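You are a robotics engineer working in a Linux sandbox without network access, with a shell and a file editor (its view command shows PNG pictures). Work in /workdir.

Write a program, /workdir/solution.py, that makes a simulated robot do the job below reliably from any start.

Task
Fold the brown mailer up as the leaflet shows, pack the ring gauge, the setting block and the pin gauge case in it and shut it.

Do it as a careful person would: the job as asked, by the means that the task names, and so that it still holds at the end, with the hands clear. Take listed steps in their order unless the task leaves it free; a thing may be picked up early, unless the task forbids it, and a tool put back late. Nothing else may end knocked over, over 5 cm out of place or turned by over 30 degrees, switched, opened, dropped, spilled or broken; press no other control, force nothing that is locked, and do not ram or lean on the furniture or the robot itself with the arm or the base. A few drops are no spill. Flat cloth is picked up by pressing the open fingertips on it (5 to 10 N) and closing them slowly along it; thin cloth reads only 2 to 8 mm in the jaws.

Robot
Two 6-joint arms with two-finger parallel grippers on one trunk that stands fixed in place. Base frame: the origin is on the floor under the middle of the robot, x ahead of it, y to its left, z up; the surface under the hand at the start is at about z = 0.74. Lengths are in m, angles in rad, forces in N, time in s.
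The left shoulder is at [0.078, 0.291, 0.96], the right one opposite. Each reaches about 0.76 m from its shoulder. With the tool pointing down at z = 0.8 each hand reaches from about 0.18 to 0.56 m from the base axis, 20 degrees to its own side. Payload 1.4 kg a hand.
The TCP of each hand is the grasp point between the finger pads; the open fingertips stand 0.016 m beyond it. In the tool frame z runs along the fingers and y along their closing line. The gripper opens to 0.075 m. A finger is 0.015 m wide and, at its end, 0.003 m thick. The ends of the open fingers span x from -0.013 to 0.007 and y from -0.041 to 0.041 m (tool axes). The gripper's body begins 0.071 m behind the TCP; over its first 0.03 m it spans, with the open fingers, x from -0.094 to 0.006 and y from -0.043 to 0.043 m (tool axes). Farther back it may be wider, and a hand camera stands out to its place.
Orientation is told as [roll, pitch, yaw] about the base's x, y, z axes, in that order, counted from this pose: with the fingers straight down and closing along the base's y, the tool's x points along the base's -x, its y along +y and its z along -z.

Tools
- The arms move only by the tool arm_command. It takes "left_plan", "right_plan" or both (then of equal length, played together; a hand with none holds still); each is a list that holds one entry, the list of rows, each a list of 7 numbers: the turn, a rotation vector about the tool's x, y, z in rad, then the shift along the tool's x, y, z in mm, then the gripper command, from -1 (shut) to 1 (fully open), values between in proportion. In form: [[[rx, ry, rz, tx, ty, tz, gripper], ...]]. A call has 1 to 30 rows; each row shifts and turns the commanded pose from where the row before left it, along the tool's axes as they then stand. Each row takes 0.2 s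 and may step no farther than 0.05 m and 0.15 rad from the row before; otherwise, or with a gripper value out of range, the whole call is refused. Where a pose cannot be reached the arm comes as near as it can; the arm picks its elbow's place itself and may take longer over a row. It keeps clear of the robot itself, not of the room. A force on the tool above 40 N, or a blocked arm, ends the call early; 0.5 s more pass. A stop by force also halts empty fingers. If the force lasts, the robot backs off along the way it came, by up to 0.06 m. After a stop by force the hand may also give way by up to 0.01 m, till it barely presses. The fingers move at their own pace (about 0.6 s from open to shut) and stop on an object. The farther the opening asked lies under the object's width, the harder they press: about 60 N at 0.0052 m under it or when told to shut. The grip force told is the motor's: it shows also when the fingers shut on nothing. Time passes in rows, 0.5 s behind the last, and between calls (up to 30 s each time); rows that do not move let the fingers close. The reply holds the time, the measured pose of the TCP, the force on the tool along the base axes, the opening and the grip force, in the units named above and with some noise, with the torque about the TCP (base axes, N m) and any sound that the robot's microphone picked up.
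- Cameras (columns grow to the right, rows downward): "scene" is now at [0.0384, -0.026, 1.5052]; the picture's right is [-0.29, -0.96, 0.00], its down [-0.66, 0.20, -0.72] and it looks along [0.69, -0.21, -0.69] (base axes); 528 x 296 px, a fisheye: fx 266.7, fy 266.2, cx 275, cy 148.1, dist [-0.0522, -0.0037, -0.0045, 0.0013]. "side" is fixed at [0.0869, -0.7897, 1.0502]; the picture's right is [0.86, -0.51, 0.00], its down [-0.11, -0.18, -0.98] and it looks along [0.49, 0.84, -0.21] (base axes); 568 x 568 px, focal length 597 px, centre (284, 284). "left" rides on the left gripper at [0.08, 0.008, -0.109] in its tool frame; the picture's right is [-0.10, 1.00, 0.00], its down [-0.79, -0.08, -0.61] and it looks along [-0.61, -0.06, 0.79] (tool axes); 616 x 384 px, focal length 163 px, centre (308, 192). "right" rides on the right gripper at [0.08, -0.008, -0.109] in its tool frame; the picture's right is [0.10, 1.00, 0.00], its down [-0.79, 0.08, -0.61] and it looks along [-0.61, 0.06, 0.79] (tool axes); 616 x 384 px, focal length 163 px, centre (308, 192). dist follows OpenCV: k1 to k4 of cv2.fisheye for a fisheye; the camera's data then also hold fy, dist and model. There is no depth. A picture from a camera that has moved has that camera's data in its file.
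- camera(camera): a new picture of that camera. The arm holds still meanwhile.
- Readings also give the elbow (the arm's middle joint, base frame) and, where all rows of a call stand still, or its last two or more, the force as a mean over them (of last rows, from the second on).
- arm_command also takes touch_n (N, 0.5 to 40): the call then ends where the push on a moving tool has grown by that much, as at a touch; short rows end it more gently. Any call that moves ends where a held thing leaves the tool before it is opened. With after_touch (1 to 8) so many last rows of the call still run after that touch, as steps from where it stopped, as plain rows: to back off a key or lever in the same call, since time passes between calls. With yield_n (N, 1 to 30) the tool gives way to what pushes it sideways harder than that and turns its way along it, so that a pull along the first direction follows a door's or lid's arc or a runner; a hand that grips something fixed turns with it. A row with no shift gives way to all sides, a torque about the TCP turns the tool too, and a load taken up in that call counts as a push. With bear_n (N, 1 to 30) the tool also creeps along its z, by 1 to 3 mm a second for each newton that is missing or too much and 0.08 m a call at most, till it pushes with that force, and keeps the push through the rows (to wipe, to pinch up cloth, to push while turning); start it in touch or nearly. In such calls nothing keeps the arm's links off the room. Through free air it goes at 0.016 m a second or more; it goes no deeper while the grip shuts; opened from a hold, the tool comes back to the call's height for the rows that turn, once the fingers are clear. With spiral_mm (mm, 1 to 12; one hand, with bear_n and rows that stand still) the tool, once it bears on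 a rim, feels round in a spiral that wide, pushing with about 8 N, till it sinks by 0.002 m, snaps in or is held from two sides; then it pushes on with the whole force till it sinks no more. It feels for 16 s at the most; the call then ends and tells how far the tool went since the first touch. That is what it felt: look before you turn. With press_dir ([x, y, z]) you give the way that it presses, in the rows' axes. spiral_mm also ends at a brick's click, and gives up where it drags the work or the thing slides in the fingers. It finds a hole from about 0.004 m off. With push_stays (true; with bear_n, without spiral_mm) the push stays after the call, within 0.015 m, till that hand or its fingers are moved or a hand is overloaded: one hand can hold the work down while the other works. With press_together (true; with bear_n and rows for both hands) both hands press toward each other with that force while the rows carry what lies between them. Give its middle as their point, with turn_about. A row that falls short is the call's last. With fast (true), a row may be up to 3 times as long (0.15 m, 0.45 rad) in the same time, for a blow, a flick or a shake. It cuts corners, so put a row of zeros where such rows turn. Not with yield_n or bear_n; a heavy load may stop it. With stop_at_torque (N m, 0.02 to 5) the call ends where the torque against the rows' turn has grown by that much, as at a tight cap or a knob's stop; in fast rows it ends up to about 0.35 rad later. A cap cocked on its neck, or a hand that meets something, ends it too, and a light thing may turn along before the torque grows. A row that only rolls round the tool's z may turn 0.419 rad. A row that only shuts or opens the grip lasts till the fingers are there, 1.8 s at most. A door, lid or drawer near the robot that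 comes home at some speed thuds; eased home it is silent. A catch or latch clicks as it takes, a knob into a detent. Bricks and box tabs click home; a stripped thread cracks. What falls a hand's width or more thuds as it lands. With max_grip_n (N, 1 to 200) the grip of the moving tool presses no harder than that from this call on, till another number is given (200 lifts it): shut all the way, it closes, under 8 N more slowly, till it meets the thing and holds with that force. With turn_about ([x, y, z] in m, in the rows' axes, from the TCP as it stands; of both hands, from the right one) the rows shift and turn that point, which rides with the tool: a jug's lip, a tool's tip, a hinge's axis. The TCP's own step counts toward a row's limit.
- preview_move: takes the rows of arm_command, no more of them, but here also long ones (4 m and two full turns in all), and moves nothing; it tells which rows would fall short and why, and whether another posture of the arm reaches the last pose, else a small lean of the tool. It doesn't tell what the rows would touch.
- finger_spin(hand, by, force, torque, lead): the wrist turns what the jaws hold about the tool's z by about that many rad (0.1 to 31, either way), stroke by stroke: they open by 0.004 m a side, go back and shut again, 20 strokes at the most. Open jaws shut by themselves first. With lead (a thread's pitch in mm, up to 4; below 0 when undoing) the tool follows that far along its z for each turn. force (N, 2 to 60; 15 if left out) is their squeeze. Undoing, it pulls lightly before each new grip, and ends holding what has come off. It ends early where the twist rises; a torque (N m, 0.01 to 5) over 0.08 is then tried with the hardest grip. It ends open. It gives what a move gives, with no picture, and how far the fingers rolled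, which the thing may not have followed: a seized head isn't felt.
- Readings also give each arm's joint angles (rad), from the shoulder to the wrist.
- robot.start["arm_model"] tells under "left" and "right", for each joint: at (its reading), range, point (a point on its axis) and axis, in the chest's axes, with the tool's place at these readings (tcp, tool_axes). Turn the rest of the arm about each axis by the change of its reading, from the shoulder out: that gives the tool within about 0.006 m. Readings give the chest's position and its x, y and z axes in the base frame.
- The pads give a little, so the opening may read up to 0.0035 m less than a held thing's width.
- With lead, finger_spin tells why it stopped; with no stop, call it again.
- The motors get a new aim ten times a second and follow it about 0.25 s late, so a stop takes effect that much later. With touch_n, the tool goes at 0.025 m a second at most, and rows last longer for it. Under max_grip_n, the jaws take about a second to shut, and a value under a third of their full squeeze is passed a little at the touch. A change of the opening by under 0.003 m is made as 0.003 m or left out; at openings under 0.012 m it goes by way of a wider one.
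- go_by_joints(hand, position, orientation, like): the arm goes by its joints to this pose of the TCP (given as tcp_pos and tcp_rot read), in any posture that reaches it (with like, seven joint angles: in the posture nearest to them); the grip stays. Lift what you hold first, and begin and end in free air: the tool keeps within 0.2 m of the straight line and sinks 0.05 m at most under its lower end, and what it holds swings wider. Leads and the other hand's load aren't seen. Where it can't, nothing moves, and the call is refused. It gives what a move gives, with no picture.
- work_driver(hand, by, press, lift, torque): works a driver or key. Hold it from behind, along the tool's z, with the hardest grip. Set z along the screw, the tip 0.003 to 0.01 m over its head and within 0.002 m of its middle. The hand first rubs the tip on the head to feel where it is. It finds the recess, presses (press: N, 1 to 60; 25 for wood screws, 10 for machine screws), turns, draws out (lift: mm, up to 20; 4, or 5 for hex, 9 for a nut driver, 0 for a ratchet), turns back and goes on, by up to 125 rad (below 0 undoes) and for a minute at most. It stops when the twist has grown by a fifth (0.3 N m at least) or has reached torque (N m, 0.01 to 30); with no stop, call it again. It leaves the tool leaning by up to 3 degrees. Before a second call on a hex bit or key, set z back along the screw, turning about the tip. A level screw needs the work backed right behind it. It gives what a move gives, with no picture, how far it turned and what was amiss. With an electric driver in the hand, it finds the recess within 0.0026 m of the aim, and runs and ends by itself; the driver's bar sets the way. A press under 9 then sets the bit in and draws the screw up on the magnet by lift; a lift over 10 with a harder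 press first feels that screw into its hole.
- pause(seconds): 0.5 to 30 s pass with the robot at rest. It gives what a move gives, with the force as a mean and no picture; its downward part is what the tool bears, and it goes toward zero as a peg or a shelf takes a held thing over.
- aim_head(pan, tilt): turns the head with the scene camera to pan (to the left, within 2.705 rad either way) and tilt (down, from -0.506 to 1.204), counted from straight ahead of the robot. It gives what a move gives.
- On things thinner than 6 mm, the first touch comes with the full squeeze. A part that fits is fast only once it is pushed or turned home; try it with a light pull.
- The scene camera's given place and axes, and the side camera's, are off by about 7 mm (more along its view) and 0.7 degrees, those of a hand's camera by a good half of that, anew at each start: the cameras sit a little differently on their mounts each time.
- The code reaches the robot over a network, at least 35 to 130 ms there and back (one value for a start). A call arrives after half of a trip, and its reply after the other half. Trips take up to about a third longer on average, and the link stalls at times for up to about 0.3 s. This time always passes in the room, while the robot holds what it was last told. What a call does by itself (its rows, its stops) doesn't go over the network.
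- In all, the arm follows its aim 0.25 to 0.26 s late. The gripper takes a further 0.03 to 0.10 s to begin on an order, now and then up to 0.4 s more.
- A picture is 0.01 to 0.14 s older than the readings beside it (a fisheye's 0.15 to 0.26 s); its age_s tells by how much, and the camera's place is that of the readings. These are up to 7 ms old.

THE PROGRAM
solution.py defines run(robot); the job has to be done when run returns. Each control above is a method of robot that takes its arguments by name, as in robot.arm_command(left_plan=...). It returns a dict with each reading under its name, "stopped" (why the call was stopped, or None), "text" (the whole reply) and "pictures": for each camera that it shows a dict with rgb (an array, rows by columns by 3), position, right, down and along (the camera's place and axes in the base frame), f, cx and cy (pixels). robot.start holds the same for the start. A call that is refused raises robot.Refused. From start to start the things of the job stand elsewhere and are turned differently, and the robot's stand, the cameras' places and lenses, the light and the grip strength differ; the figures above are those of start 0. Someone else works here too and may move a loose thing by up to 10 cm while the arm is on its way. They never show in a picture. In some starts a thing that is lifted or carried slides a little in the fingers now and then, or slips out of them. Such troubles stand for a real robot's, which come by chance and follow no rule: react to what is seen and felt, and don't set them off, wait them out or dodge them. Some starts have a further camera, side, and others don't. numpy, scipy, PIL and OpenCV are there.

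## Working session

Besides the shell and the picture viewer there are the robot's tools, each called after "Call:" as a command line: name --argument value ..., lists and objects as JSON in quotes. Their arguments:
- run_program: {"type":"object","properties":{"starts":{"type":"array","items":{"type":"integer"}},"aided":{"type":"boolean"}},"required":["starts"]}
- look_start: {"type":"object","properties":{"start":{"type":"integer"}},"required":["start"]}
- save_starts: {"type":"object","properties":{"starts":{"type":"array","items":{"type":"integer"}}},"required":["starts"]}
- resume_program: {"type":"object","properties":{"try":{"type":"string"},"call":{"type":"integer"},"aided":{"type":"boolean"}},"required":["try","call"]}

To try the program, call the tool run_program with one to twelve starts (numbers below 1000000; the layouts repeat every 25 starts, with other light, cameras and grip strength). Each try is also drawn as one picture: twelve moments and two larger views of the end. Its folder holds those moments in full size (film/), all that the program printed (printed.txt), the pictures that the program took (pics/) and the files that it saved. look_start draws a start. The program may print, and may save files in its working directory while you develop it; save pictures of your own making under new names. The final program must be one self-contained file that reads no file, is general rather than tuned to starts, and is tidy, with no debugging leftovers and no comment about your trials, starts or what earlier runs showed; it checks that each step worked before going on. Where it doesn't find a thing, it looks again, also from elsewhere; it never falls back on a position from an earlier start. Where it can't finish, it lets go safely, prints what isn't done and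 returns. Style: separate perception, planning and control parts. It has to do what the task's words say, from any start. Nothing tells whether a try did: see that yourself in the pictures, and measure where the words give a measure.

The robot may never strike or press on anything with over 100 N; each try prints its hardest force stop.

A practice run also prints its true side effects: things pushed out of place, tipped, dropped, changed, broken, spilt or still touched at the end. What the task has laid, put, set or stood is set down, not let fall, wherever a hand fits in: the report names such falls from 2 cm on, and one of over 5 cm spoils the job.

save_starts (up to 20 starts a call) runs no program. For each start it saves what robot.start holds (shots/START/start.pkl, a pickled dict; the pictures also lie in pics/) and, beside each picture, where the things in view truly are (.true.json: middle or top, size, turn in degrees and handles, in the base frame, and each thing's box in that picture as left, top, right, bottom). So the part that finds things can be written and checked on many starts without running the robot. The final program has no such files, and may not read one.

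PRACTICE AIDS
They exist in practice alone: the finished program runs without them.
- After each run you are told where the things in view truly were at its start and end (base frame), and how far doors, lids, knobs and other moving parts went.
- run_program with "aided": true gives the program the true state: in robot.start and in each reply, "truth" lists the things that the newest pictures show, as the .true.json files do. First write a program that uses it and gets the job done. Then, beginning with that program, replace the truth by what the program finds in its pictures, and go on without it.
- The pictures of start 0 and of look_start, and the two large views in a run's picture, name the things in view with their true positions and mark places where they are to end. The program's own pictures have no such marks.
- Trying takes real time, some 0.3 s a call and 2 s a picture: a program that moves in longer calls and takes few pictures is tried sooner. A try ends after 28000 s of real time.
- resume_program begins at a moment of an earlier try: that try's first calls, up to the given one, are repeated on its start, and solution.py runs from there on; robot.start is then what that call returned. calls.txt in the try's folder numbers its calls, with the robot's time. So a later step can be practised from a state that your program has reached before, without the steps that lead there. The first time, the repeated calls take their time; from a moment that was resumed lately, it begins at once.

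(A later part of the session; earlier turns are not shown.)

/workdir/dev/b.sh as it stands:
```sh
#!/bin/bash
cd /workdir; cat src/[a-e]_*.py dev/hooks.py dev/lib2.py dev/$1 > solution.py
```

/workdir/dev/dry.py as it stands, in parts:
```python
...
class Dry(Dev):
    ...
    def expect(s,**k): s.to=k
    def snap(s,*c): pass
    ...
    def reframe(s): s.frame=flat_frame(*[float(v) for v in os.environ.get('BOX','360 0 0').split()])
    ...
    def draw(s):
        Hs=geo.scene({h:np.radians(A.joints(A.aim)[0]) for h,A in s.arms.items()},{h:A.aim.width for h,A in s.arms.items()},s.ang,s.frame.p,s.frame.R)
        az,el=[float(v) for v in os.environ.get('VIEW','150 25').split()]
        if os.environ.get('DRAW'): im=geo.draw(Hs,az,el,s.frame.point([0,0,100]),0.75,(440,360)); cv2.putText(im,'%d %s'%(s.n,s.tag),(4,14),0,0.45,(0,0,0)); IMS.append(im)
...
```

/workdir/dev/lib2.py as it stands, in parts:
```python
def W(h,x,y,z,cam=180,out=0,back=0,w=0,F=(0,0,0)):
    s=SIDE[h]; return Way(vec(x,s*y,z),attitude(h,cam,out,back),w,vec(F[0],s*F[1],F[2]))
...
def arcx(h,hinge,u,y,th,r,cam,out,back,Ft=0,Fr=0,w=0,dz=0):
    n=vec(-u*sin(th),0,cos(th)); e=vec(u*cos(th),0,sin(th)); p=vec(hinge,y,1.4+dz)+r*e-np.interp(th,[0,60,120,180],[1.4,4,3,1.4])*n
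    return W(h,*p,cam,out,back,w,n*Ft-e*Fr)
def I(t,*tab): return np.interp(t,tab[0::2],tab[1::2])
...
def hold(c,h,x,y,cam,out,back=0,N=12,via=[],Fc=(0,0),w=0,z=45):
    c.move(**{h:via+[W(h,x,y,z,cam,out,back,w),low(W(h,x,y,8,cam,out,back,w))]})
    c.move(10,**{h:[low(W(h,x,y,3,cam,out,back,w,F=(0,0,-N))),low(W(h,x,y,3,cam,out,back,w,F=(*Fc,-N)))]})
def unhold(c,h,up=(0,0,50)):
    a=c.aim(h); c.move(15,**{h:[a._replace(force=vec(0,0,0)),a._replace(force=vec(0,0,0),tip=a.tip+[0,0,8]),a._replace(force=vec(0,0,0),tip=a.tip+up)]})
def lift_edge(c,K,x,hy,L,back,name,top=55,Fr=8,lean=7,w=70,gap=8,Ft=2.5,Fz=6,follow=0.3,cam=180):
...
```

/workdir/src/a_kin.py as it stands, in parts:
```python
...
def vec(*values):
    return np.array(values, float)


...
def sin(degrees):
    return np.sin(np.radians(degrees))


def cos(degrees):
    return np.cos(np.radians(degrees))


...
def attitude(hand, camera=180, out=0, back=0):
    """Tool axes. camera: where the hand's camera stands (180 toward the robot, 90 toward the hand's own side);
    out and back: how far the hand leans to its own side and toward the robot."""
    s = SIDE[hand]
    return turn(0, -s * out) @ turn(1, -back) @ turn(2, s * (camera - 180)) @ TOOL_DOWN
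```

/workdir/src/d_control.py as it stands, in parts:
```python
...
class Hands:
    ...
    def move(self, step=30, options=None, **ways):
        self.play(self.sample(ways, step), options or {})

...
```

View /workdir/start0/pics/000_scene.png

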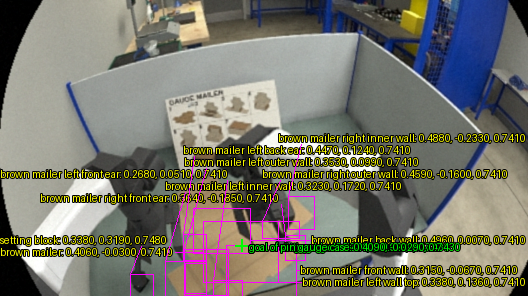

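```bash
cd /workdir; ls runs/039_start2 runs/040_start2; cat dev/exp3.py; echo ----; cat dev/exp2.py | head -50; echo ---; cat runs/039_start2/log.txt; cat runs/040_start2/log.txt; cat runs/041_start2/log.txt
```

```text
runs/039_start2:
calls.txt
film
film.png
log.pkl
log.txt
pics
printed.txt
solution.py
states.pkl

runs/040_start2:
calls.txt
film
film.png
log.pkl
log.txt
pics
printed.txt
solution.py
states.pkl
def ear(c,K,end,top=135,d=42,h=28):
    rest=68 if end<0 else 62; name=K[0].upper()+('fe' if end<0 else 'be'); wall='F' if end<0 else 'B'
    def P(ph,Ft=0,d=d,th=None,off=0):
        th=rest+I(ph,0,14,90,14,150,12) if th is None else th
        e=vec(end*cos(th),0,sin(th)); n=vec(-end*sin(th),0,cos(th)); u=vec(0,1,0); t=-sin(ph)*u+cos(ph)*n
        p=vec(end*61.5,100,1.4)+h*e+d*(cos(ph)*u+sin(ph)*n)-(6+off)*t
        if end<0: return W(K,*p,I(ph,0,120,90,160),I(ph,0,46,150,40),I(ph,0,3,90,0,150,-12),0,t*Ft)
        return W(K,*p,180,I(ph,0,54,90,50,150,42),I(ph,0,0,90,15,150,28),0,t*Ft)
    a=P(0,th=rest,off=24,d=100); c.move(**{K:[a._replace(tip=a.tip+[0,0,40]),a]}); c.move(15,**{K:[P(0,th=rest,off=24)]}); c.draw()
    for t0,t1 in [(0,45),(45,90),(90,112.5),(112.5,top)]:
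        c.expect(**{name:t1,wall:rest+I(t1,0,14,90,14,150,12)}); c.move(7,**{K:[P(t,2.2) for t in np.arange(t0+(7.5 if t0 else 0),t1+1,7.5)]}); c.draw()
    c.expect(**{name:72,wall:rest}); c.move(15,**{K:[P(t,0,th=rest+8) for t in np.arange(top-10,49,-15)]+[P(45,th=rest,d=90)]})
def flap(c,K):
    c.tag='flap'; k=K[0].upper(); L=150.7; w=45; gap,Fz,Fr,Ft=8,5,8,1.2
    def P(th,r=L,Fz=0,Fr=0,Ft=0,dz=0,deep=0):
        ln=I(th,0,14,45,28,90,20); e=vec(0,cos(th),sin(th)); n=vec(0,-sin(th),cos(th)); bk=I(th,0,0,60,10)
        p=vec(0,103.3,dz)+r*e+vec(0,-cos(ln),sin(ln))*w/2-vec(0,sin(ln),cos(ln))*deep
        return W(K,*p,180,ln,bk,w,n*Ft-e*Fr-vec(0,0,Fz))
    c.move(**{K:[P(0,L+gap,dz=60),P(0,L+gap,dz=8)]})
    c.move(5,**{K:[P(0,L+gap),P(0,L+gap,Fz*0.7)]+[P(0,L+gap*(1-k),Fz*(0.7+0.3*k),Fr*k) for k in np.linspace(0,1,6)[1:]]+[P(0,L,Fz,Fr)]+[P(0,L,Fz*0.6,Fr)]*3}); c.draw()
    c.expect(**{k+'o':30}); c.move(10,**{K:[P(0,L,Fz/2,Fr),P(0,L,0,Fr)]+[P(t,L,0,I(t,5,Fr,30,5),I(t,0,0,14,Ft)) for t in np.arange(3,31,3)]})
    for t0,t1 in [(30,60),(60,100)]:
        c.expect(**{k+'o':t1,k+'fe':max(72,t1),k+'be':max(72,t1)}); c.move(10,**{K:[P(t,L,0,I(t,30,5,55,2,70,0),I(t,30,Ft,70,2),deep=I(t,30,0,70,15)) for t in np.arange(t0+5,t1+1,5)]}); c.draw()
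    c.snap('side')
    c.expect(**{k+'o':48,k+'fe':72,k+'be':72}); c.move(20,**{K:[P(t,deep=15) for t in (90,75,60,45,38)]+[P(38,L+10,dz=50)]}); c.snap('side')
def experiment(c):
    c.reframe(); c.guard=25; c.tag='ear'
    if os.environ.get('DRY'): c.ang.update(F=68,B=62,Lw=24)
    K,H='right','left'
    if c.n<77: c.move(right=[W(K,-30,260,90,130,40)],left=[W(H,0,200,150,120,35)]); hold(c,H,-5,25,90,33,5,N=16,via=[W(H,-5,25,130,90,33,5)])
    ear(c,K,-1); c.snap('side'); ear(c,K,1); c.snap('side'); flap(c,K)
----
def wing(c):
    c.tag='wing'; H,K='right','left'
    c.move(left=[W(K,150,170,90,180,0,20)]); hold(c,H,190,5,160,35,30,Fc=(0,-3))
    for k in range(3):
        if lift_edge(c,K,203,92,65.5,20,'Lw'): break
    unhold(c,H); c.reframe()
def back(c):
    c.tag='back'; H,K='right','left'
    c.move(left=[W(K,190,190,80,180,40,15),W(K,200,185,30,180,54,10)])
    hold(c,H,-2,-10,90,30,8,N=16,via=[W(H,10,60,110,90,30,8)])
    def A(t,Ft=1):
        return arcx(K,61.5,1,70,t,I(t,0,140,90,135),180,I(t,10,58,25,66,100,60),I(t,0,10,60,5,90,0),Ft)
    def B(t,Ft=1,Fr=0):
        return arcx(K,61.5,1,I(t,55,70,95,30),t,I(t,55,137,95,165,130,165,180,100),180,I(t,55,63,120,58,150,45,175,30),I(t,0,10,60,5,90,0),Ft,Fr)
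    c.move(10,left=[W(K,200,175,7,180,54,10),W(K,200,122,7,180,54,10)]); c.move(7,left=[W(K,200,102,13,180,56,10,F=(0,-1,1)),W(K,199,82,22,180,58,10,F=(0,-1,1)),A(15,2)]); c.draw()
    for t0,t1 in [(15,50),(50,95)]:
        c.expect(B=t1); c.move(10,left=[A(t,2) for t in np.arange(t0+5,t1+1,5)])
    c.draw()
    c.expect(B=50); c.move(15,left=[A(t,0) for t in np.arange(85,34,-10)]); c.draw()
    unhold(c,H); c.reframe(); hold(c,H,0,188,90,40,0,N=16,w=70,via=[W(H,0,190,70,90,40,0,70)])
    c.expect(B=138); c.move(12,left=[B(t,I(t,50,0,100,1.5)) for t in np.arange(50,142,7)]); c.draw()
    c.expect(B=78); c.move(18,left=[B(t,0) for t in np.arange(135,64,-10)]+[W(K,125,200,150,180,55,12),W(K,110,260,150,180,45,12)]); unhold(c,H,(-30,0,40)); c.snap('side'); c.reframe()
def front(c):
    c.tag='front'; H,K='right','left'; L=73; y=35; out=5
    def P(th,r=L,Fz=0,Fr=0,Ft=0,dz=0,w=40,y=y,deep=0):
        ln=I(th,0,14,45,24,90,15,136,10); e=vec(-cos(th),0,sin(th)); n=vec(sin(th),0,cos(th)); R=attitude(K,90,out,ln)
        a=R[:,1]*np.sign(R[0,1]); p=vec(-61.5,y,dz+7*sin(out))+r*e+a*w/2+R[:,2]*deep
        return W(K,*p,90,out,ln,w,n*Ft-e*Fr-vec(0,0,Fz))
    if c.n<8: c.move(left=[W(K,-100,150,100,90,15,7,30)]); hold(c,H,5,0,125,40,-10,N=16,Fc=(-3,0))
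    gap,Fz,Fr,Ft=8,6,9,3.5
    for k in range(3):
        c.move(left=[P(0,L+gap,dz=60),P(0,L+gap,dz=8)])
        c.move(5,left=[P(0,L+gap),P(0,L+gap,Fz*0.7)]+[P(0,L+gap*(1-k),Fz*(0.7+0.3*k),Fr*k) for k in np.linspace(0,1,9)[1:]]+[P(0,L,Fz,Fr)]*2); c.draw()
        c.expect(F=30); c.move(8,left=[P(0,L,Fz/2,Fr),P(0,L,0,Fr)]+[P(t,L,0,Fr,I(t,0,0,14,Ft)) for t in np.arange(5,31,5)]); c.draw()
        if (c.tip(K)-c.aim(K).tip)[0]<22: break
        say('   SLIP'); a=c.aim(K); c.move(left=[a._replace(tip=a.tip+[0,0,30],force=vec(0,0,0))])
    else: raise Trouble('slips')
    c.expect(F=85); c.move(6,left=[P(t,L,0,I(t,30,Fr,55,5,80,0),I(t,30,3.5,70,4.5),deep=I(t,35,0,70,12),y=I(t,60,35,80,45)) for t in np.arange(35,86,5)]); c.draw()
    c.expect(F=40); c.move(10,left=[P(t,y=45,deep=12) for t in (70,60,50,40)]+[P(38,80,y=45,deep=12)])
    unhold(c,H,(0,0,20)); c.reframe(); hold(c,H,0,188,90,40,0,N=16,w=70,via=[W(H,0,190,30,90,40,0,0),W(H,0,190,30,90,40,0,70)],z=25)
    def S(t,Ft=0): return P(t,I(t,75,73,105,60),0,0,Ft,w=I(t,80,40,130,50),y=I(t,40,45,75,0),deep=I(t,75,13,105,0))
    for dwell,n in ((0,1),(20,1),(0,2)):
        for i in range(n):
            c.quiet=dwell or i; c.expect(F=75); c.move(8,left=[S(t,I(t,35,0,80,4)) for t in np.arange(40,76,7)]); c.expect(F=137); follow(c,K,[S(t,4.2) for t in (90,105,118,128,136,136)]); c.draw(); c.quiet=False; c.see(c.reply)
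            if dwell: c.wait(dwell)
            c.expect(F=70); c.move(15,left=[S(t,I(t,70,0,136,4)) for t in np.arange(130,39,-10)])
    c.move(left=[P(45,110,w=55),W(K,-100,150,130,90,15,7,70)]); unhold(c,H,(0,0,60)); c.reframe()
def experiment(c):
    c.reframe(); c.guard=25
    front(c); c.quiet=True; wing(c); c.quiet=False; back(c)
---
        box (372 3 -2) z0 t0 F=70 B=54 Lfe=-1 Lbe=-1 Rfe=65 Rbe=60
restored /workdir/runs/038_start2/states.pkl 92
--- lean 14 Fr 8 Fz 5 w 45 bk 0
#94 227s flap | r (0 -232 5) err(-4 -5 -2) F(0 -9 9) w45.6
        box (372 3 -2) z0 t0 F=70 B=54 Lfe=-1 Rfe=65 Rbe=60 Lbe=-1
#95 pic right
#96 228s flap | r (0 -232 5) err(-4 5 -1) F(-1 -6 5) w45.6
#97 229s flap | r (0 -232 5) err(-4 5 -1) F(-2 -5 3) w45.4
#98 pic right
#99 230s flap | r (0 -232 8) err(-4 5 -3) F(-1 -5 -1) w45.6
#100 230s flap | r (0 -232 11) err(-4 5 -3) F(2 -5 -3) w45.6
        box (372 4 -2) z0 t0 F=70 B=54 Lfe=-1 Rfe=65 Rbe=60 Ro=1 Lbe=-1
#101 231s flap | r (0 -232 14) err(-4 5 0) F(0 -5 -3) w45.4
        box (372 4 -2) z0 t0 F=70 B=54 Lfe=-1 Rfe=65 Rbe=60 Ro=2 Rt=1 Ri=1 Lbe=-1
#102 232s flap | r (0 -232 19) err(-4 5 1) F(0 -5 -2) w45.4
        box (372 4 -2) z0 t0 F=70 B=54 Lfe=-1 Rfe=65 Rbe=60 Ro=2 Rt=3 Ri=3 Lbe=-1
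--- lean 7 Fr 8 Fz 6 w 70 bk 0
#105 238s flap | r (0 -219 4) err(-3 -4 -3) F(-2 -8 8) w70.6
        box (372 3 -2) z0 t0 F=70 B=54 Lfe=-1 Rfe=65 Rbe=60 Ri=1 Lbe=-1
#106 239s flap | r (0 -219 4) err(-4 5 -2) F(-2 -6 3) w70.4
#107 240s flap | r (0 -219 4) err(-3 5 -1) F(-2 -5 2) w70.4
#108 240s flap | r (0 -219 7) err(-3 5 -3) F(-1 -6 -2) w70.6
#109 241s flap | r (0 -219 10) err(-3 5 -2) F(3 -6 -2) w70.6
        box (372 3 -2) z0 t0 F=70 B=54 Lfe=-1 Rfe=65 Rbe=60 Ro=2 Rt=1 Ri=1 Lbe=-1
#110 242s flap | r (0 -219 13) err(-3 5 1) F(1 -5 -1) w70.6
        box (372 4 -2) z0 t0 F=70 B=54 Lfe=-1 Rfe=65 Rbe=60 Ro=2 Rt=2 Ri=2 Lbe=-1
#111 243s flap | r (0 -219 18) err(-3 6 1) F(-1 -6 -1) w70.4
        box (372 4 -2) z0 t0 F=70 B=54 Lfe=-1 Rfe=65 Rbe=60 Ro=2 Rt=4 Ri=4 Lbe=-1
--- lean 14 Fr 8 Fz 3 w 70 bk 0
#114 249s flap | r (0 -220 8) err(-4 5 -1) F(-2 -8 5) w70.6
        box (372 4 -2) z0 t0 F=70 B=54 Lfe=-1 Rfe=65 Rbe=60 Lbe=-1
#115 249s flap | r (0 -220 8) err(-4 5 0) F(-2 -8 4) w70.6
#116 250s flap | r (0 -220 8) err(-4 5 0) F(-1 -7 4) w70.6
#117 251s flap | r (0 -220 11) err(-4 5 -3) F(1 -5 -3) w70.6
#118 252s flap | r (0 -220 14) err(-4 5 -2) F(-2 -6 -1) w70.6
        box (372 4 -2) z0 t0 F=70 B=54 Lfe=-1 Rfe=65 Rbe=60 Ro=1 Lbe=-1
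#119 253s flap | r (0 -220 17) err(-3 5 -1) F(2 -7 -2) w70.6
        box (372 4 -2) z0 t0 F=70 B=54 Lfe=-1 Rfe=65 Rbe=60 Ro=2 Rt=1 Ri=1 Lbe=-1
#120 254s flap | r (0 -220 22) err(-3 5 1) F(-3 -5 -2) w70.4
        box (372 4 -2) z0 t0 F=70 B=54 Lfe=-1 Rfe=65 Rbe=60 Ro=3 Rt=3 Ri=3 Lbe=-1
        box (372 3 -2) z0 t0 F=70 B=54 Lfe=-1 Lbe=-1 Rfe=65 Rbe=60
restored /workdir/runs/038_start2/states.pkl 92
#93 224s flap | r (0 -240 13) err(-3 0 -2) F(0 0 1) w44.9
        box (372 3 -2) z0 t0 F=70 B=54 Lfe=-1 Rfe=65 Rbe=60 Lbe=-1
#94 227s flap | r (0 -232 5) err(-4 5 -1) F(0 -6 4) w45.2
#95 231s flap | r (0 -213 84) err(-4 7 0) F(3 -3 0) w45.1
        box (372 3 -2) z0 t0 F=70 B=54 Lfe=-1 Rfe=65 Rbe=60 Ro=22 Rt=10 Ri=9 Lbe=-1
#96 234s flap | r (0 -154 130) err(0 4 2) F(1 -1 -1) w45.1
        box (372 3 -2) z0 t0 F=69 B=54 Lfe=-1 Rfe=72 Rbe=63 Ro=52 Rt=10 Ri=9 Lbe=-1
#97 237s flap | r (0 -51 142) err(1 3 -1) F(-3 -3 -1) w45.1
        box (372 3 -2) z0 t0 F=69 B=52 Lfe=-1 Rfe=100 Rbe=97 Ro=94 Rt=12 Ri=11 Lbe=-1
#98 pic side
#99 241s flap | r (0 -210 159) err(2 -1 1) F(0 1 -2) w44.9
        box (372 3 -2) z0 t0 F=68 B=52 Lfe=-1 Rfe=66 Rbe=60 Ro=44 Rt=1 Ri=1 Lbe=-1
#100 243s flap | l (-8 23 17) err(-5 3 -2) F(0 1 -2) w0.0
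        box (372 3 -2) z0 t0 F=68 B=52 Lfe=-1 Rfe=66 Rbe=60 Ro=43 Rt=1 Ri=1 Lbe=-1
#101 244s flap | l (-5 55 12) err(-2 0 0) F(0 -2 3) w0.0
        box (372 3 -2) z0 t0 F=68 B=52 Lfe=-1 Rfe=66 Ro=43 Rt=1 Ri=1 Lbe=-1 Lw=24
#102 246s flap | l (-5 55 7) err(-9 4 -3) F(-1 0 20) w0.0
        box (372 3 -2) z0 t0 F=68 B=52 Lfe=-1 Rfe=66 Rbe=60 Ro=43 Rt=1 Ri=1 Lbe=-1
#103 248s roll | r (0 -263 73) err(-2 1 -2) F(0 1 1) w71.9
#104 251s roll | r (0 -145 120) err(2 4 2) F(-1 -2 0) w71.9
        box (372 3 -2) z0 t0 F=68 B=51 Lfe=-1 Rfe=88 Rbe=87 Ro=86 Rt=5 Ri=4 Lbe=-1
#105 pic side
#106 253s roll | r (0 -112 120) err(2 7 1) F(-3 -4 1) w71.7
        box (372 3 -2) z0 t0 F=68 B=51 Lfe=-1 Rfe=106 Rbe=100 Ro=96 Rt=13 Ri=12 Lbe=-1
#107 pic side
#108 255s roll | r (0 -91 106) err(1 8 0) F(0 -2 3) w71.9
        box (372 3 -2) z0 t0 F=68 B=52 Lfe=-1 Rfe=109 Rbe=104 Ro=97 Rt=29 Ri=25 Lbe=-1
#109 pic side
#110 256s roll | r (0 -81 84) err(1 5 9) F(-3 -4 8) w71.7
        box (372 3 -2) z0 t0 F=68 B=52 Lfe=-1 Rfe=111 Rbe=105 Ro=98 Rt=11 Ri=64 Lbe=-1
#111 pic side
        box (372 3 -2) z0 t0 F=67 B=52 Lfe=-1 Rfe=111 Rbe=105 Ro=98 Rt=11 Ri=64 Lbe=-1
#112 258s roll | r (0 -87 55) err(4 17 23) F(-2 1 17) w71.7
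        box (372 3 -2) z0 t0 F=64 B=54 Lfe=-1 Rfe=135 Rbe=115 Ro=105 Rt=9 Ri=68 Lbe=-1
#113 pic side
        box (372 3 -2) z0 t0 F=64 B=55 Lfe=-1 Rfe=135 Rbe=115 Ro=105 Rt=9 Ri=68 Lbe=-1
        box (371 5 -1) z1 t0 F=69 Lfe=-1 Rfe=-1 Rbe=1 Rt=-1 Ri=1 Rw=1
restored /workdir/runs/035_start2/states.pkl 24
#26 61s front | l (8 20 42) err(-4 2 -1) F(-7 2 7) w49.3
        box (371 5 -1) z0 t0 F=139 Lfe=-6 Rfe=-6 Rbe=1 Rt=-1 Ri=1
#27 64s front | l (-81 20 55) err(0 1 -1) F(2 -2 -1) w40.1
        box (371 5 -1) z1 t0 F=79 Lfe=-1 Rfe=-1 Rbe=1 Rt=-1 Ri=1
#29 71s front | l (11 20 36) err(-5 2 1) F(-8 1 12) w50.0
        box (371 5 -1) z0 t0 F=142 Lfe=-11 Rfe=-11 Rbe=1 Rt=-1 Ri=1
#30 75s front | l (-81 20 55) err(0 1 1) F(3 -2 1) w39.9
        box (372 5 -1) z1 t0 F=82 Lfe=-1 Rfe=-1 Rbe=1 Rt=-1 Ri=1 Rw=1
#32 82s front | l (15 20 29) err(-5 2 3) F(-9 0 19) w49.8
        box (372 5 -1) z0 t0 F=145 Lfe=-17 Rfe=-17 Rbe=1 Rt=-1 Ri=1
#33 86s front | l (-81 20 55) err(0 1 0) F(1 -2 -1) w39.4
        box (372 5 -1) z1 t0 F=84 Lfe=-6 Rfe=-6 Rbe=1 Rt=-1 Ri=1 Rw=1
#35 93s front | l (17 20 23) err(-6 2 4) F(-8 0 27) w49.3
        box (372 5 -1) z0 t0 F=149 Lfe=-27 Rfe=-27 Rbe=1 Rt=-1 Ri=1
#36 97s front | l (-81 20 55) err(0 1 0) F(2 -1 0) w41.3
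        box (372 5 -1) z1 t0 F=85 Lfe=-12 Rfe=-12 Rbe=1 Rt=-1 Ri=1 Rw=1
```

```bash
cd /workdir; grep -l "B=15[0-9]" runs/*/log.txt; grep -l "B=141" runs/*/log.txt; for f in $(grep -l "B=15[0-9]" runs/*/log.txt); do d=$(dirname $f); cat $f | cut -c1-170; sed -n '/^def follow/,$p' $d/solution.py | head -70; tail -30 $d/solution.py; done; cat runs/036_start2/log.txt | head -5; cat runs/035_start2/log.txt | tail -32
```

```text
runs/030_start2/log.txt
runs/029_start2/log.txt
        box (369 5 0) z1 t0 Lw=25
restored /workdir/runs/026_start2/states.pkl 14
#15 34s back | l (200 185 30) err(0 -1 1) F(-8 -2 2) w0.0
#16 37s back | r (5 10 13) err(-3 -2 -3) F(0 -1 2) w0.0
#17 39s back | r (5 10 8) err(-7 -8 -5) F(-2 -4 23) w0.0
        box (369 5 0) z0 t0 Lw=25
#18 42s back | l (200 122 7) err(-2 4 -5) F(4 2 -1) w0.0
        box (369 5 0) z0 t0 Lw=32
#19 44s back | l (196 70 35) err(6 16 -7) F(3 4 -4) w0.0
        box (371 4 -3) z0 t0 B=10 Lw=50 Lid=3
#20 48s back | l (152 70 104) err(6 14 -7) F(8 4 -2) w0.0
        box (372 3 -3) z0 t0 B=46 Lw=39 Lid=7
#21 52s back | l (41 70 135) err(9 2 -4) F(7 1 -1) w0.0
        box (372 3 -3) z0 t0 B=100 Lw=25 Lid=2 T=-3
#22 55s back | l (169 70 88) err(2 1 3) F(-6 -2 2) w0.0
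        box (372 3 -3) z0 t0 B=52 Lw=26 Lid=2 T=-1
#23 58s back | r (5 10 58) err(2 -1 1) F(-1 0 -2) w0.0
        box (370 2 -3) z1 t0 B=51 Lw=26 Lid=2 T=-1
#24 60s back | r (0 -188 12) err(-6 0 -2) F(-1 0 2) w70.0
#25 62s back | r (0 -188 7) err(-11 -4 -4) F(-2 -3 22) w69.9
        box (369 2 -3) z1 t0 B=51 Lw=26 Lid=2 T=-1
#26 69s back | l (-12 30 149) err(-3 1 -2) F(4 0 0) w0.0
        box (369 2 -2) z1 t0 B=118 Rfe=1 Rbe=-1 Rt=-1 Ri=1 Lw=25 Lid=5 T=-1
#27 70s back | l (-31 30 138) err(-3 1 -1) F(1 1 0) w0.0
        box (369 2 -2) z0 t0 B=125 Rfe=1 Rbe=-1 Rt=-1 Ri=1 Lw=25 Lid=5 T=-1
#28 76s back | l (25 30 43) err(-17 0 10) F(-3 1 7) w0.0
        box (369 2 -2) z0 t0 B=139 Rfe=1 Rbe=-6 Rt=-1 Ri=1 Lbe=-6 Lw=25 Lid=2
#29 78s back | l (15 30 31) err(-13 -2 15) F(4 1 16) w0.0
        box (369 2 -2) z0 t0 B=145 Rfe=1 Rbe=-17 Rt=-1 Ri=1 Lbe=-17 Lw=25 Lid=2
#30 79s back | l (9 30 17) err(-10 -2 22) F(1 2 22) w0.0
        box (369 2 -2) z0 t0 B=149 Rfe=1 Rbe=-28 Rt=-1 Ri=1 Lbe=-28 Lw=25 Lid=2
#31 81s back | l (6 30 3) err(-10 -2 31) F(-2 3 29) w0.0
        box (369 2 -2) z0 t0 B=154 Rfe=1 Rbe=-43 Rt=-1 Ri=1 Lbe=-43 Lw=25 Lid=2
#32 pic side
        box (369 2 -2) z0 t0 B=154 Rfe=1 Rbe=-44 Rt=-1 Ri=1 Lbe=-44 Lw=25 Lid=2
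#33 83s back | l (21 30 39) err(-15 0 10) F(-5 2 3) w0.0
        box (369 2 -2) z0 t0 B=144 Rfe=1 Rbe=-28 Rt=-1 Ri=1 Lbe=-28 Lw=25 Lid=2
#34 86s back | l (-36 30 122) err(-8 2 -3) F(0 0 0) w0.0
        box (367 3 -2) z0 t0 B=134 Rfe=1 Rbe=-24 Rt=-1 Ri=1 Lw=25 Lid=2
#35 93s back | l (125 205 166) err(-1 -1 0) F(-6 -2 0) w0.0
        box (367 3 -2) z1 t0 B=90 Rfe=1 Rbe=-24 Rt=-1 Ri=1 Lbe=-24 Lw=25
#36 94s back | l (125 204 166) err(0 0 0) F(-5 -2 0) w0.0
   !! None ['left hand out of reach, approached as far as the arm can: row 1 (row 1: joint 4 at its end (1 is at the shoulder); short by 0.016 m and 0.017 rad)']
TROUBLE a move fell short: out of reach
#37 pic left
#38 pic right
#39 pic side
    c.expect(B=125); c.move(10,left=up); c.draw(); c.expect(B=134); c.move(10,left=slide); c.draw()
    for t0,t1 in [(135,150),(150,165),(165,180)]:
        c.expect(B=t1); c.move(4,left=[C(t,55,95,28,-5,I(t,135,4,150,7,180,10)) for t in np.arange(t0+5,t1+1,5)])
    c.draw(); c.snap('side')
    c.expect(B=134); c.move(8,left=[C(t,55,95,28,-5,I(t,135,2,180,4)) for t in (170,155,140)]); c.move(15,left=slide[::-1])
    c.expect(B=80); c.move(15,left=[B(t,0) for t in np.arange(125,64,-10)]+[W(K,125,220,170,170,55)]); unhold(c,H,(-30,0,40)); c.snap('side'); c.reframe()
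def front(c):
    c.tag='front'; H,K='right','left'
    c.move(left=[W(K,60,260,150,180,35,0),W(K,-60,220,130,180,20,0),W(K,-80,180,90,180,0,0)]); hold(c,H,-8,5,90,35,0,N=16,Fc=(0,-2),via=[W(H,-45,170,60,90,38,10),W(H,-40,40,50,90,38,10)],z=30)
    for k in range(3):
        if lift_edge(c,K,-85,100,59.5,0,'Lfe',Fr=7): break
    def A(t,Ft=1,y=None):
        return arcx(K,-61.5,-1,I(t,20,82,60,75,100,60) if y is None else y,t,I(t,0,55,60,58,180,55),I(t,10,180,45,150,90,110),I(t,10,58,45,55,90,45),I(t,0,-8,60,0,120,10),Ft)
    def B(t,Ft=1):
        return arcx(K,-61.5,-1,I(t,40,75,80,20),t,I(t,0,55,60,58,180,55),I(t,10,180,45,150,90,110),I(t,10,58,45,55,90,40,170,30),I(t,0,-8,60,0,120,10),Ft)
    c.move(left=[W(K,-105,190,50,180,40,-8),W(K,-108,185,25,180,54,-8)])
    c.move(10,left=[W(K,-108,175,7,180,54,-8),W(K,-108,128,7,180,54,-8)]); c.draw()
    c.move(6,left=[W(K,-110,110,10,180,56,-8,F=(0,-1,1)),W(K,-112,92,16,180,58,-8,F=(0,-2,2)),A(20,3.5)]); c.draw()
    for t0,t1 in [(20,45),(45,85)]:
        c.expect(F=t1); c.move(6,left=[A(t,3.5) for t in np.arange(t0+5,t1+1,5)]); c.draw()
    c.expect(F=42); c.move(10,left=[A(t,0) for t in np.arange(85,29,-10)])
    unhold(c,H,(0,0,20)); c.reframe(); hold(c,H,0,188,90,40,0,N=16,w=70,via=[W(H,-10,190,30,90,40,0,0),W(H,0,190,30,90,40,0,70)],z=25)
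    for t0,t1 in [(30,90),(90,130),(130,180)]:
        c.expect(F=t1); c.move(8,left=[B(t,I(t,35,0,80,3.5,150,3.5,180,7)) for t in np.arange(t0+5,t1+1,5)]); c.draw()
    c.snap('side')
    c.expect(F=88); c.move(10,left=[B(t,0) for t in np.arange(180,69,-10)]+[W(K,-90,40,110,110,35),W(K,-60,200,150,130,20)]); unhold(c,H,(0,0,110)); c.snap('side'); c.reframe()
def experiment(c):
    c.reframe(); c.guard=25
    if c.n<14: wing(c)
    back(c); front(c)
        box (369 1 -2) z0 t0 F=68 B=62 Lbe=-1 Lw=24 Rfe=-1 Rbe=-1 Rw=-6
restored /workdir/runs/035_start2/states.pkl 74
#75 190s ear | r (-30 -260 90) err(0 2 0) F(-1 1 -1) w0.0 | l (0 200 150) err(-1 -1 1) F(3 1 0) w0.0
        box (369 1 -2) z0 t0 Lfe=-1 Rfe=-1 Rbe=-1 Lbe=-1 Rw=-6 Lw=24
#76 192s ear | l (-5 25 12) err(-5 0 -1) F(0 1 2) w0.0
        box (372 5 -1) z1 t0 F=68 Lfe=-1 Rfe=-1 Rbe=1 Rt=-1 Ri=1 Rw=1
#50 114s front | l (-100 150 130) err(0 -2 3) F(1 -2 1) w69.5
#51 116s front | r (0 -188 67) err(1 3 2) F(0 0 -3) w70.0
        box (372 6 -1) z1 t0 F=68 Lfe=-1 Rfe=-1 Rbe=1 Rw=1
#61 143s back | l (200 185 30) err(1 -1 1) F(1 -1 0) w0.0
        box (373 6 -1) z1 t0 Rbe=1 Rw=1 Lw=17
#62 147s back | r (-2 10 12) err(-2 -1 -3) F(1 0 1) w0.0
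        box (373 6 -1) z1 t0 F=68 Lfe=-1 Rfe=-1 Rbe=1 Lw=17
#63 149s back | r (-2 10 7) err(-5 -7 -4) F(-2 -1 21) w0.0
        box (373 6 -1) z0 t0 F=68 Lfe=-1 Rfe=-1 Rbe=1 Lw=17
#64 151s back | l (200 122 7) err(0 6 -5) F(6 3 -1) w0.0
        box (373 6 -1) z0 t0 F=68 Lfe=-1 Rfe=-1 Rbe=1 Lw=30
#65 154s back | l (196 70 35) err(7 15 -7) F(3 4 -4) w0.0
        box (376 4 -4) z0 t0 F=68 B=9 Lfe=-1 Rfe=-1 Rbe=1 Lid=3 Lw=50
#66 157s back | l (152 70 104) err(7 15 -8) F(8 5 -3) w0.0
        box (376 3 -4) z0 t0 F=68 B=45 Lfe=-1 Rfe=-1 Rbe=1 Lid=7 Lw=39
#67 162s back | l (53 70 136) err(15 4 -7) F(10 2 -2) w0.0
        box (376 3 -4) z0 t0 F=68 B=94 Lfe=-1 Rfe=-1 Rbe=1 Lw=24 T=-3
#68 165s back | l (176 70 78) err(3 0 6) F(-4 0 1) w0.0
        box (376 3 -4) z0 t0 F=68 B=50 Lfe=-1 Rfe=-1 Rbe=1 Lid=2 Lw=26 T=-1
#69 167s back | r (-2 10 57) err(3 -1 -1) F(0 -1 -2) w0.0
        box (372 0 -3) z1 t0 F=68 B=47 Lfe=-1 Rfe=-1 Rbe=1 Lid=2 Lw=25 T=-1
#70 170s back | r (0 -188 12) err(-4 1 -2) F(-2 0 2) w69.7
        box (371 0 -3) z1 t0 B=47 Rfe=-1 Rbe=1 Lid=2 Rw=1 Lw=25 T=-1
#71 172s back | r (0 -188 7) err(-10 -2 -4) F(-3 -1 20) w69.5
#72 178s back | l (-54 30 98) err(-3 -2 1) F(1 1 3) w0.0
        box (369 0 -2) z1 t0 F=68 B=136 Lfe=-1 Rfe=-1 Rbe=-1 Rt=-1 Ri=1 Lid=12 Rw=-6 Lw=24 T=-1
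#73 184s back | l (110 260 150) err(-1 -1 -1) F(0 0 0) w0.0
        box (369 0 -2) z0 t0 F=68 B=62 Rfe=-1 Rbe=-1 Rt=-1 Ri=1 Lbe=-1 Rw=-6 Lw=24
#74 187s back | r (-30 -188 47) err(-2 2 0) F(2 0 -2) w69.7
        box (369 1 -2) z0 t0 F=68 B=62 Rfe=-1 Rbe=-1 Lbe=-1 Rw=-6 Lw=24
#75 pic side
```

```bash
cd /workdir; sed -n '/^def back/,/^def front/p' runs/030_start2/solution.py; cat runs/029_start2/log.txt | tail -22 | cut -c1-150
```

```text
def back(c):
    c.tag='back'; H,K='right','left'
    c.move(left=[W(K,190,190,80,180,40,15),W(K,200,185,30,180,54,10)])
    hold(c,H,5,-10,100,33,20,N=16)
    def A(t,Ft=1):
        return arcx(K,61.5,1,70,t,I(t,0,140,90,135),180,I(t,10,58,25,66,100,60),I(t,0,10,60,5,90,0),Ft)
    def B(t,Ft=1,Fr=0):
        return arcx(K,61.5,1,I(t,55,70,95,30),t,I(t,55,137,95,165,130,165,180,100),180,I(t,55,63,120,58,150,45,175,30),I(t,0,10,60,5,90,0),Ft,Fr)
    c.move(10,left=[W(K,200,175,7,180,54,10),W(K,200,122,7,180,54,10)]); c.move(7,left=[W(K,200,102,13,180,56,10,F=(0,-1,1)),W(K,199,82,22,180,58,10,F=(0,-1,1)),A(15,2)]); c.draw()
    for t0,t1 in [(15,50),(50,100)]:
        c.expect(B=t1); c.move(10,left=[A(t,2) for t in np.arange(t0+5,t1+1,5)])
    c.draw()
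    c.expect(B=50); c.move(15,left=[A(t,0) for t in np.arange(100,39,-10)]); c.draw()
    unhold(c,H); c.reframe(); hold(c,H,0,188,90,40,0,N=16,w=70,via=[W(H,0,190,70,90,40,0,70)])
    up=[B(t,I(t,50,0,100,1.5)) for t in np.arange(50,126,5)]
    def C(t,r,cam,out,back,Ft): return arcx(K,61.5,1,30,t,r,cam,out,back,Ft)
    slide=[C(130,155,145,48,0,1.5),C(133,120,110,36,0,2),C(134,85,100,30,-3,3),C(134,55,95,28,-5,4)]
    c.expect(B=125); c.move(10,left=up); c.draw(); c.expect(B=134); c.move(10,left=slide); c.draw()
    for t0,t1 in [(135,150),(150,165),(165,180)]:
        c.expect(B=t1); c.move(4,left=[C(t,55,95,28,-5,I(t,135,4,150,7,180,10)) for t in np.arange(t0+5,t1+1,5)])
    c.draw(); c.snap('side')
    c.expect(B=134); c.move(8,left=[C(t,55,95,28,-5,I(t,135,2,180,4)) for t in (170,155,140)]); c.move(15,left=slide[::-1])
    c.expect(B=80); c.move(15,left=[B(t,0) for t in np.arange(125,64,-10)]+[W(K,125,220,170,170,55)]); unhold(c,H,(-30,0,40)); c.snap('side'); c.reframe()
def front(c):
#56 142s front | r (-8 -5 97) err(-1 0 0) F(0 0 -2) w0.0
        box (392 81 -6) z0 t0 B=63 Lfe=1 Rfe=1 Rbe=-1 Lid=55 T=-1 Rw=-6
#57 144s front | r (0 -188 12) err(-4 -2 -2) F(-1 -1 1) w69.7
        box (392 81 -6) z0 t0 B=62 Lfe=1 Rfe=1 Rbe=-1 Lid=54 Rw=-6
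#58 146s front | r (0 -188 7) err(-9 -6 -5) F(-3 -4 24) w69.7
        box (392 81 -6) z1 t0 B=62 Lfe=1 Rfe=1 Rbe=-1 Lid=54 Rw=-6
#59 152s front | l (-73 20 58) err(26 0 9) F(1 1 -1) w0.0
        box (392 81 -6) z1 t0 B=62 Lfe=1 Rfe=1 Rbe=-1 Lw=32 Lid=54
#60 154s front | l (-65 20 59) err(26 0 9) F(2 -1 -2) w0.0
#61 156s front | l (-27 20 46) err(22 4 6) F(-2 2 2) w0.0
        box (392 81 -6) z4 t2 B=48 Rfe=2 Rbe=-1 Ro=2 Lbe=-1 Lw=32 Lid=70
#62 158s front | l (-6 20 3) err(3 8 2) F(-5 3 11) w0.0
   !! None ['the left forearm leant on something, up to 6 N']
        box (392 81 -6) z0 t0 B=12 Lfe=1 Rfe=1 Rbe=1 Rt=-1 Ri=1 Lbe=-1 Lid=100
#63 pic side
        box (392 81 -6) z0 t0 B=11 Lfe=1 Rfe=1 Rbe=1 Rt=-1 Ri=1 Lbe=-1 Lid=100
#64 165s front | l (-90 40 110) err(1 1 2) F(2 0 -2) w0.0
        box (392 81 -6) z1 t0 Lfe=1 Rfe=1 Rbe=1 Rt=-1 Ri=1 Lw=32 Rw=-6
#65 169s front | l (-60 200 150) err(0 2 -1) F(-3 -2 -1) w0.0
#66 173s front | r (0 -188 117) err(-2 2 3) F(-1 0 -1) w69.7
        box (393 82 -6) z0 t0 Lfe=1 Rfe=1 Rbe=1 Lw=32 Rw=-6
#67 pic side
```

```bash
cd /workdir/dev; cat > exp5.py <<'EOF'
def wing(c):
    c.tag='wing'; H,K='right','left'
    c.move(left=[W(K,150,170,90,180,0,20)]); hold(c,H,190,5,160,35,30,Fc=(0,-3),via=[W(H,120,150,120,140,35,20)])
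    for k in range(3):
        if lift_edge(c,K,203,92,65.5,20,'Lw'): break
    unhold(c,H); c.reframe()
def back(c):
    c.tag='back'; H,K='right','left'
    c.move(left=[W(K,190,190,80,180,40,15),W(K,200,185,30,180,54,10)])
    hold(c,H,0,-10,90,30,4,N=16,via=[W(H,10,60,110,90,30,4)])
    def A(t,Ft=1):
        return arcx(K,61.5,1,70,t,I(t,0,140,90,135),180,I(t,10,58,25,66,100,60),I(t,0,10,60,5,90,0),Ft)
    def B(t,Ft=1,Fr=0):
        return arcx(K,61.5,1,I(t,55,70,95,30),t,I(t,55,137,95,165,130,165,180,100),180,I(t,55,63,120,58,150,45,175,30),I(t,0,10,60,5,90,0),Ft,Fr)
    c.move(10,left=[W(K,200,175,7,180,54,10),W(K,200,122,7,180,54,10)]); c.move(7,left=[W(K,200,102,13,180,56,10,F=(0,-1,1)),W(K,199,82,22,180,58,10,F=(0,-1,1)),A(15,2)]); c.draw()
    for t0,t1 in [(15,50),(50,95)]:
        c.expect(B=t1); c.move(10,left=[A(t,2) for t in np.arange(t0+5,t1+1,5)])
    c.draw()
    c.expect(B=50); c.move(15,left=[A(t,0) for t in np.arange(85,34,-10)]); c.draw()
    unhold(c,H); c.reframe(); hold(c,H,-10,188,90,40,0,N=16,w=70,via=[W(H,0,190,70,90,40,0,70)])
    def C(t,r,cam,out,back,Ft): return arcx(K,61.5,1,20,t,r,cam,out,back,Ft)
    slide=[C(130,155,145,48,0,1.5),C(133,120,110,36,0,2),C(134,85,100,30,-3,3),C(134,57,95,28,-5,4)]
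    c.expect(B=125); c.move(10,left=[B(t,I(t,50,0,100,1.5)) for t in np.arange(50,126,5)]); c.draw(); c.expect(B=134); c.move(10,left=slide); c.draw()
    c.expect(B=148); c.move(4,left=[C(148,57,95,28,-5,20)]*4); c.draw(); c.snap('side')
    c.expect(B=134); c.move(8,left=[C(138,57,95,28,-5,3)]); c.move(15,left=slide[::-1])
    c.expect(B=85); c.move(18,left=[B(t,0) for t in np.arange(125,64,-10)]+[W(K,125,200,150,180,55,12),W(K,110,260,150,180,45,12)]); unhold(c,H,(-30,0,40)); c.snap('side'); c.reframe()
def front(c):
    c.tag='front'; K='left'; H='right'; out=5; y=20
    def P(th,r=73,Ft=0,w=40,deep=0,Fr=0):
        ln=I(th,0,14,45,24,90,15,136,10,160,0); e=vec(-cos(th),0,sin(th)); n=vec(sin(th),0,cos(th)); R=attitude(K,90,out,ln)
        a=R[:,1]*np.sign(R[0,1]); p=vec(-61.5,y,7*sin(out))+r*e+a*w/2+R[:,2]*deep
        return W(K,*p,90,out,ln,w,n*Ft-e*Fr)
    def S(t,Ft=0): return P(t,I(t,75,73,105,58),Ft,w=I(t,80,40,130,50),deep=I(t,75,13,105,0))
    c.move(8,left=[S(t,I(t,65,0,136,4)) for t in np.arange(55,136,8)])
    c.move(4,left=[S(150,19)]*4)
    c.move(10,left=[S(t,I(t,70,0,136,4)) for t in np.arange(134,59,-8)])
    c.move(left=[P(60,110,w=55),W(K,-100,150,130,90,15,7,70)]); unhold(c,H,(0,0,60)); c.reframe()
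def experiment(c):
    c.reframe(); c.guard=25
    front(c); c.quiet=True; wing(c); c.quiet=False; back(c)
EOF
./b.sh exp5.py; BOX="371 5 -1" python3 dry.py
```

```text
1 front [84]: hands 0@69arm(-5 60 -63); hands-cmd 0@71arm(-43 60 -53)
2 front [9]: hands 2@0arm(-68 54 -44); hands-cmd 9@0arm(-81 58 -50)
3 front [15]: hands 0@13arm(7 38 -30); hands-cmd 0@10arm(-6 57 -48)
4 front [7]: hands 0@2arm(7 43 -33)
5 front [6]: ik r -8@5(43 15 67 96 91 42)
7 wing [19]: ik r 0@0(40 13 73 88 91 36)
18 back [9]: Lw l -1@8(-6 0 -12)
19 back [10]: Lw l -1@1(5 8 -12)
20 back [14]: Lid l 0@13(-13 -7 -12); Lw l -1@11(-17 0 -51)
21 back [18]: Lid l -1@6(-6 -8 -12); Lw l -1@16(7 -2 -18); Lid r -0@17arm; T r -1@17arm
22 back [12]: Lid l -0@0(6 -8 -15); Lw l -1@0(7 -4 -14); T r 6@0arm
26 back [34]: Lid l 1@10(7 -15 -33); T l 3@14(7 -18 -42); Lw l -1@4(7 -21 -49); Rw r 5@25(-92 -35 -55)
27 back [24]: Lid l 2@7(7 -4 -14); T l 7@7(7 -12 -25); Rw r 4@17(-92 35 -55)
28 back [9]: Rw r 6@0(-89 44 -53)
29 back [6]: Rw r 5@5(-92 42 -55)
31 back [30]: Lid l -0@5(7 9 -18); Lw l 4@5(7 19 -44); Rw r 4@0(-92 38 -55)
```

Call:
resume_program --try "035_start2" --call 24 --aided true

```text
start 2: the program ran to its end; ended at 157 s after 35 calls; force stops 0; side effects: none; picture: runs/042_start2/film.png
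truly, at the start (base frame, m): brown mailer middle [0.389, 0.031, 0.741], turned -88.0 degrees; ring gauge middle [0.727, 0.368, 0.748], turned -105.0 degrees; brown mailer inside top [0.393, 0.031, 0.743], turned -88.0 degrees; setting block middle [0.535, 0.274, 0.748], turned 149.0 degrees; pin gauge case middle [0.511, -0.377, 0.748], turned -105.0 degrees; brown mailer right front ear middle [0.297, -0.1, 0.741], turned to -0.0 degrees (shut 90.0, open 0.0); brown mailer front wall middle [0.292, 0.027, 0.741], turned to 0.0 degrees (shut 90.0, open 0.0); brown mailer right outer wall middle [0.394, -0.109, 0.741], turned to -0.0 degrees (shut 90.0, open 0.0); brown mailer right wall top middle [0.396, -0.149, 0.741], turned to 0.0 degrees (shut 90.0, open 0.0); brown mailer right inner wall middle [0.397, -0.188, 0.741], turned to 0.0 degrees (shut 90.0, open 0.0); brown mailer right back ear middle [0.491, -0.093, 0.741], turned to 0.0 degrees (shut 90.0, open 0.0); brown mailer left front ear middle [0.288, 0.155, 0.741], turned to -0.0 degrees (shut 90.0, open 0.0); brown mailer back wall middle [0.488, 0.034, 0.741], turned to -0.0 degrees (shut 90.0, open 0.0); brown mailer left inner wall middle [0.382, 0.25, 0.741], turned to 0.0 degrees (shut 90.0, open 0.0); brown mailer left outer wall middle [0.385, 0.171, 0.741], turned to 0.0 degrees (shut 90.0, open 0.0); brown mailer left wall top middle [0.383, 0.211, 0.741], turned to 0.0 degrees (shut 90.0, open 0.0)
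truly, at the end (base frame, m): brown mailer middle [0.368, 0.004, 0.741], turned -92.0 degrees; ring gauge middle [0.727, 0.368, 0.748], turned -105.0 degrees; brown mailer inside top [0.372, 0.004, 0.743], turned -92.0 degrees; setting block middle [0.535, 0.274, 0.748], turned 149.0 degrees; brown mailer right inner wall middle [0.362, -0.215, 0.741], turned to 0.5 degrees (shut 90.0, open 0.0); brown mailer right wall top middle [0.363, -0.176, 0.742], turned to -0.5 degrees (shut 90.0, open 0.0); brown mailer right front ear middle [0.293, -0.122, 0.775], turned to -5.5 degrees (shut 90.0, open 0.0); brown mailer right outer wall middle [0.365, -0.136, 0.742], turned to 0.0 degrees (shut 90.0, open 0.0); brown mailer right back ear middle [0.436, -0.125, 0.776], turned to -11.5 degrees (shut 90.0, open 0.0); brown mailer left lid wing middle [0.438, 0.12, 0.875], turned to 18.3 degrees (shut 90.0, open 0.0); brown mailer right lid wing middle [0.441, -0.118, 0.874], turned to -1.1 degrees (shut 90.0, open 0.0); brown mailer left back ear middle [0.443, 0.129, 0.776], turned to -11.5 degrees (shut 90.0, open 0.0); brown mailer left inner wall middle [0.374, 0.223, 0.742], turned to 0.2 degrees (shut 90.0, open 0.0); brown mailer front wall middle [0.299, 0.006, 0.777], turned to 77.3 degrees (shut 90.0, open 0.0); brown mailer left wall top middle [0.373, 0.184, 0.742], turned to 0.3 degrees (shut 90.0, open 0.0); brown mailer back wall middle [0.434, 0.002, 0.778], turned to 83.4 degrees (shut 90.0, open 0.0)
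truly, parts that move: brown mailer right front ear turns from 90 (shut) to 0 (open) degrees: -0 at the start, -15.8 to -0 on the way, -5.5 at the end; brown mailer front wall turns from 90 (shut) to 0 (open) degrees: 0 at the start, 0 to 144.7 on the way, 77.3 at the end; brown mailer right outer wall turns from 90 (shut) to 0 (open) degrees: -0 at the start, -0 to 0.1 on the way, 0 at the end; brown mailer right wall top turns from 90 (shut) to 0 (open) degrees: 0 at the start, -0.7 to 0 on the way, -0.5 at the end; brown mailer right inner wall turns from 90 (shut) to 0 (open) degrees: 0 at the start, 0 to 0.8 on the way, 0.5 at the end; brown mailer right back ear turns from 90 (shut) to 0 (open) degrees: 0 at the start, -27.4 to 1.3 on the way, -11.5 at the end; brown mailer left front ear turns from 90 (shut) to 0 (open) degrees: -0 at the start, -15.8 to -0 on the way, -5.5 at the end; brown mailer back wall turns from 90 (shut) to 0 (open) degrees: -0 at the start, -0 to 148.2 on the way, 83.4 at the end
```

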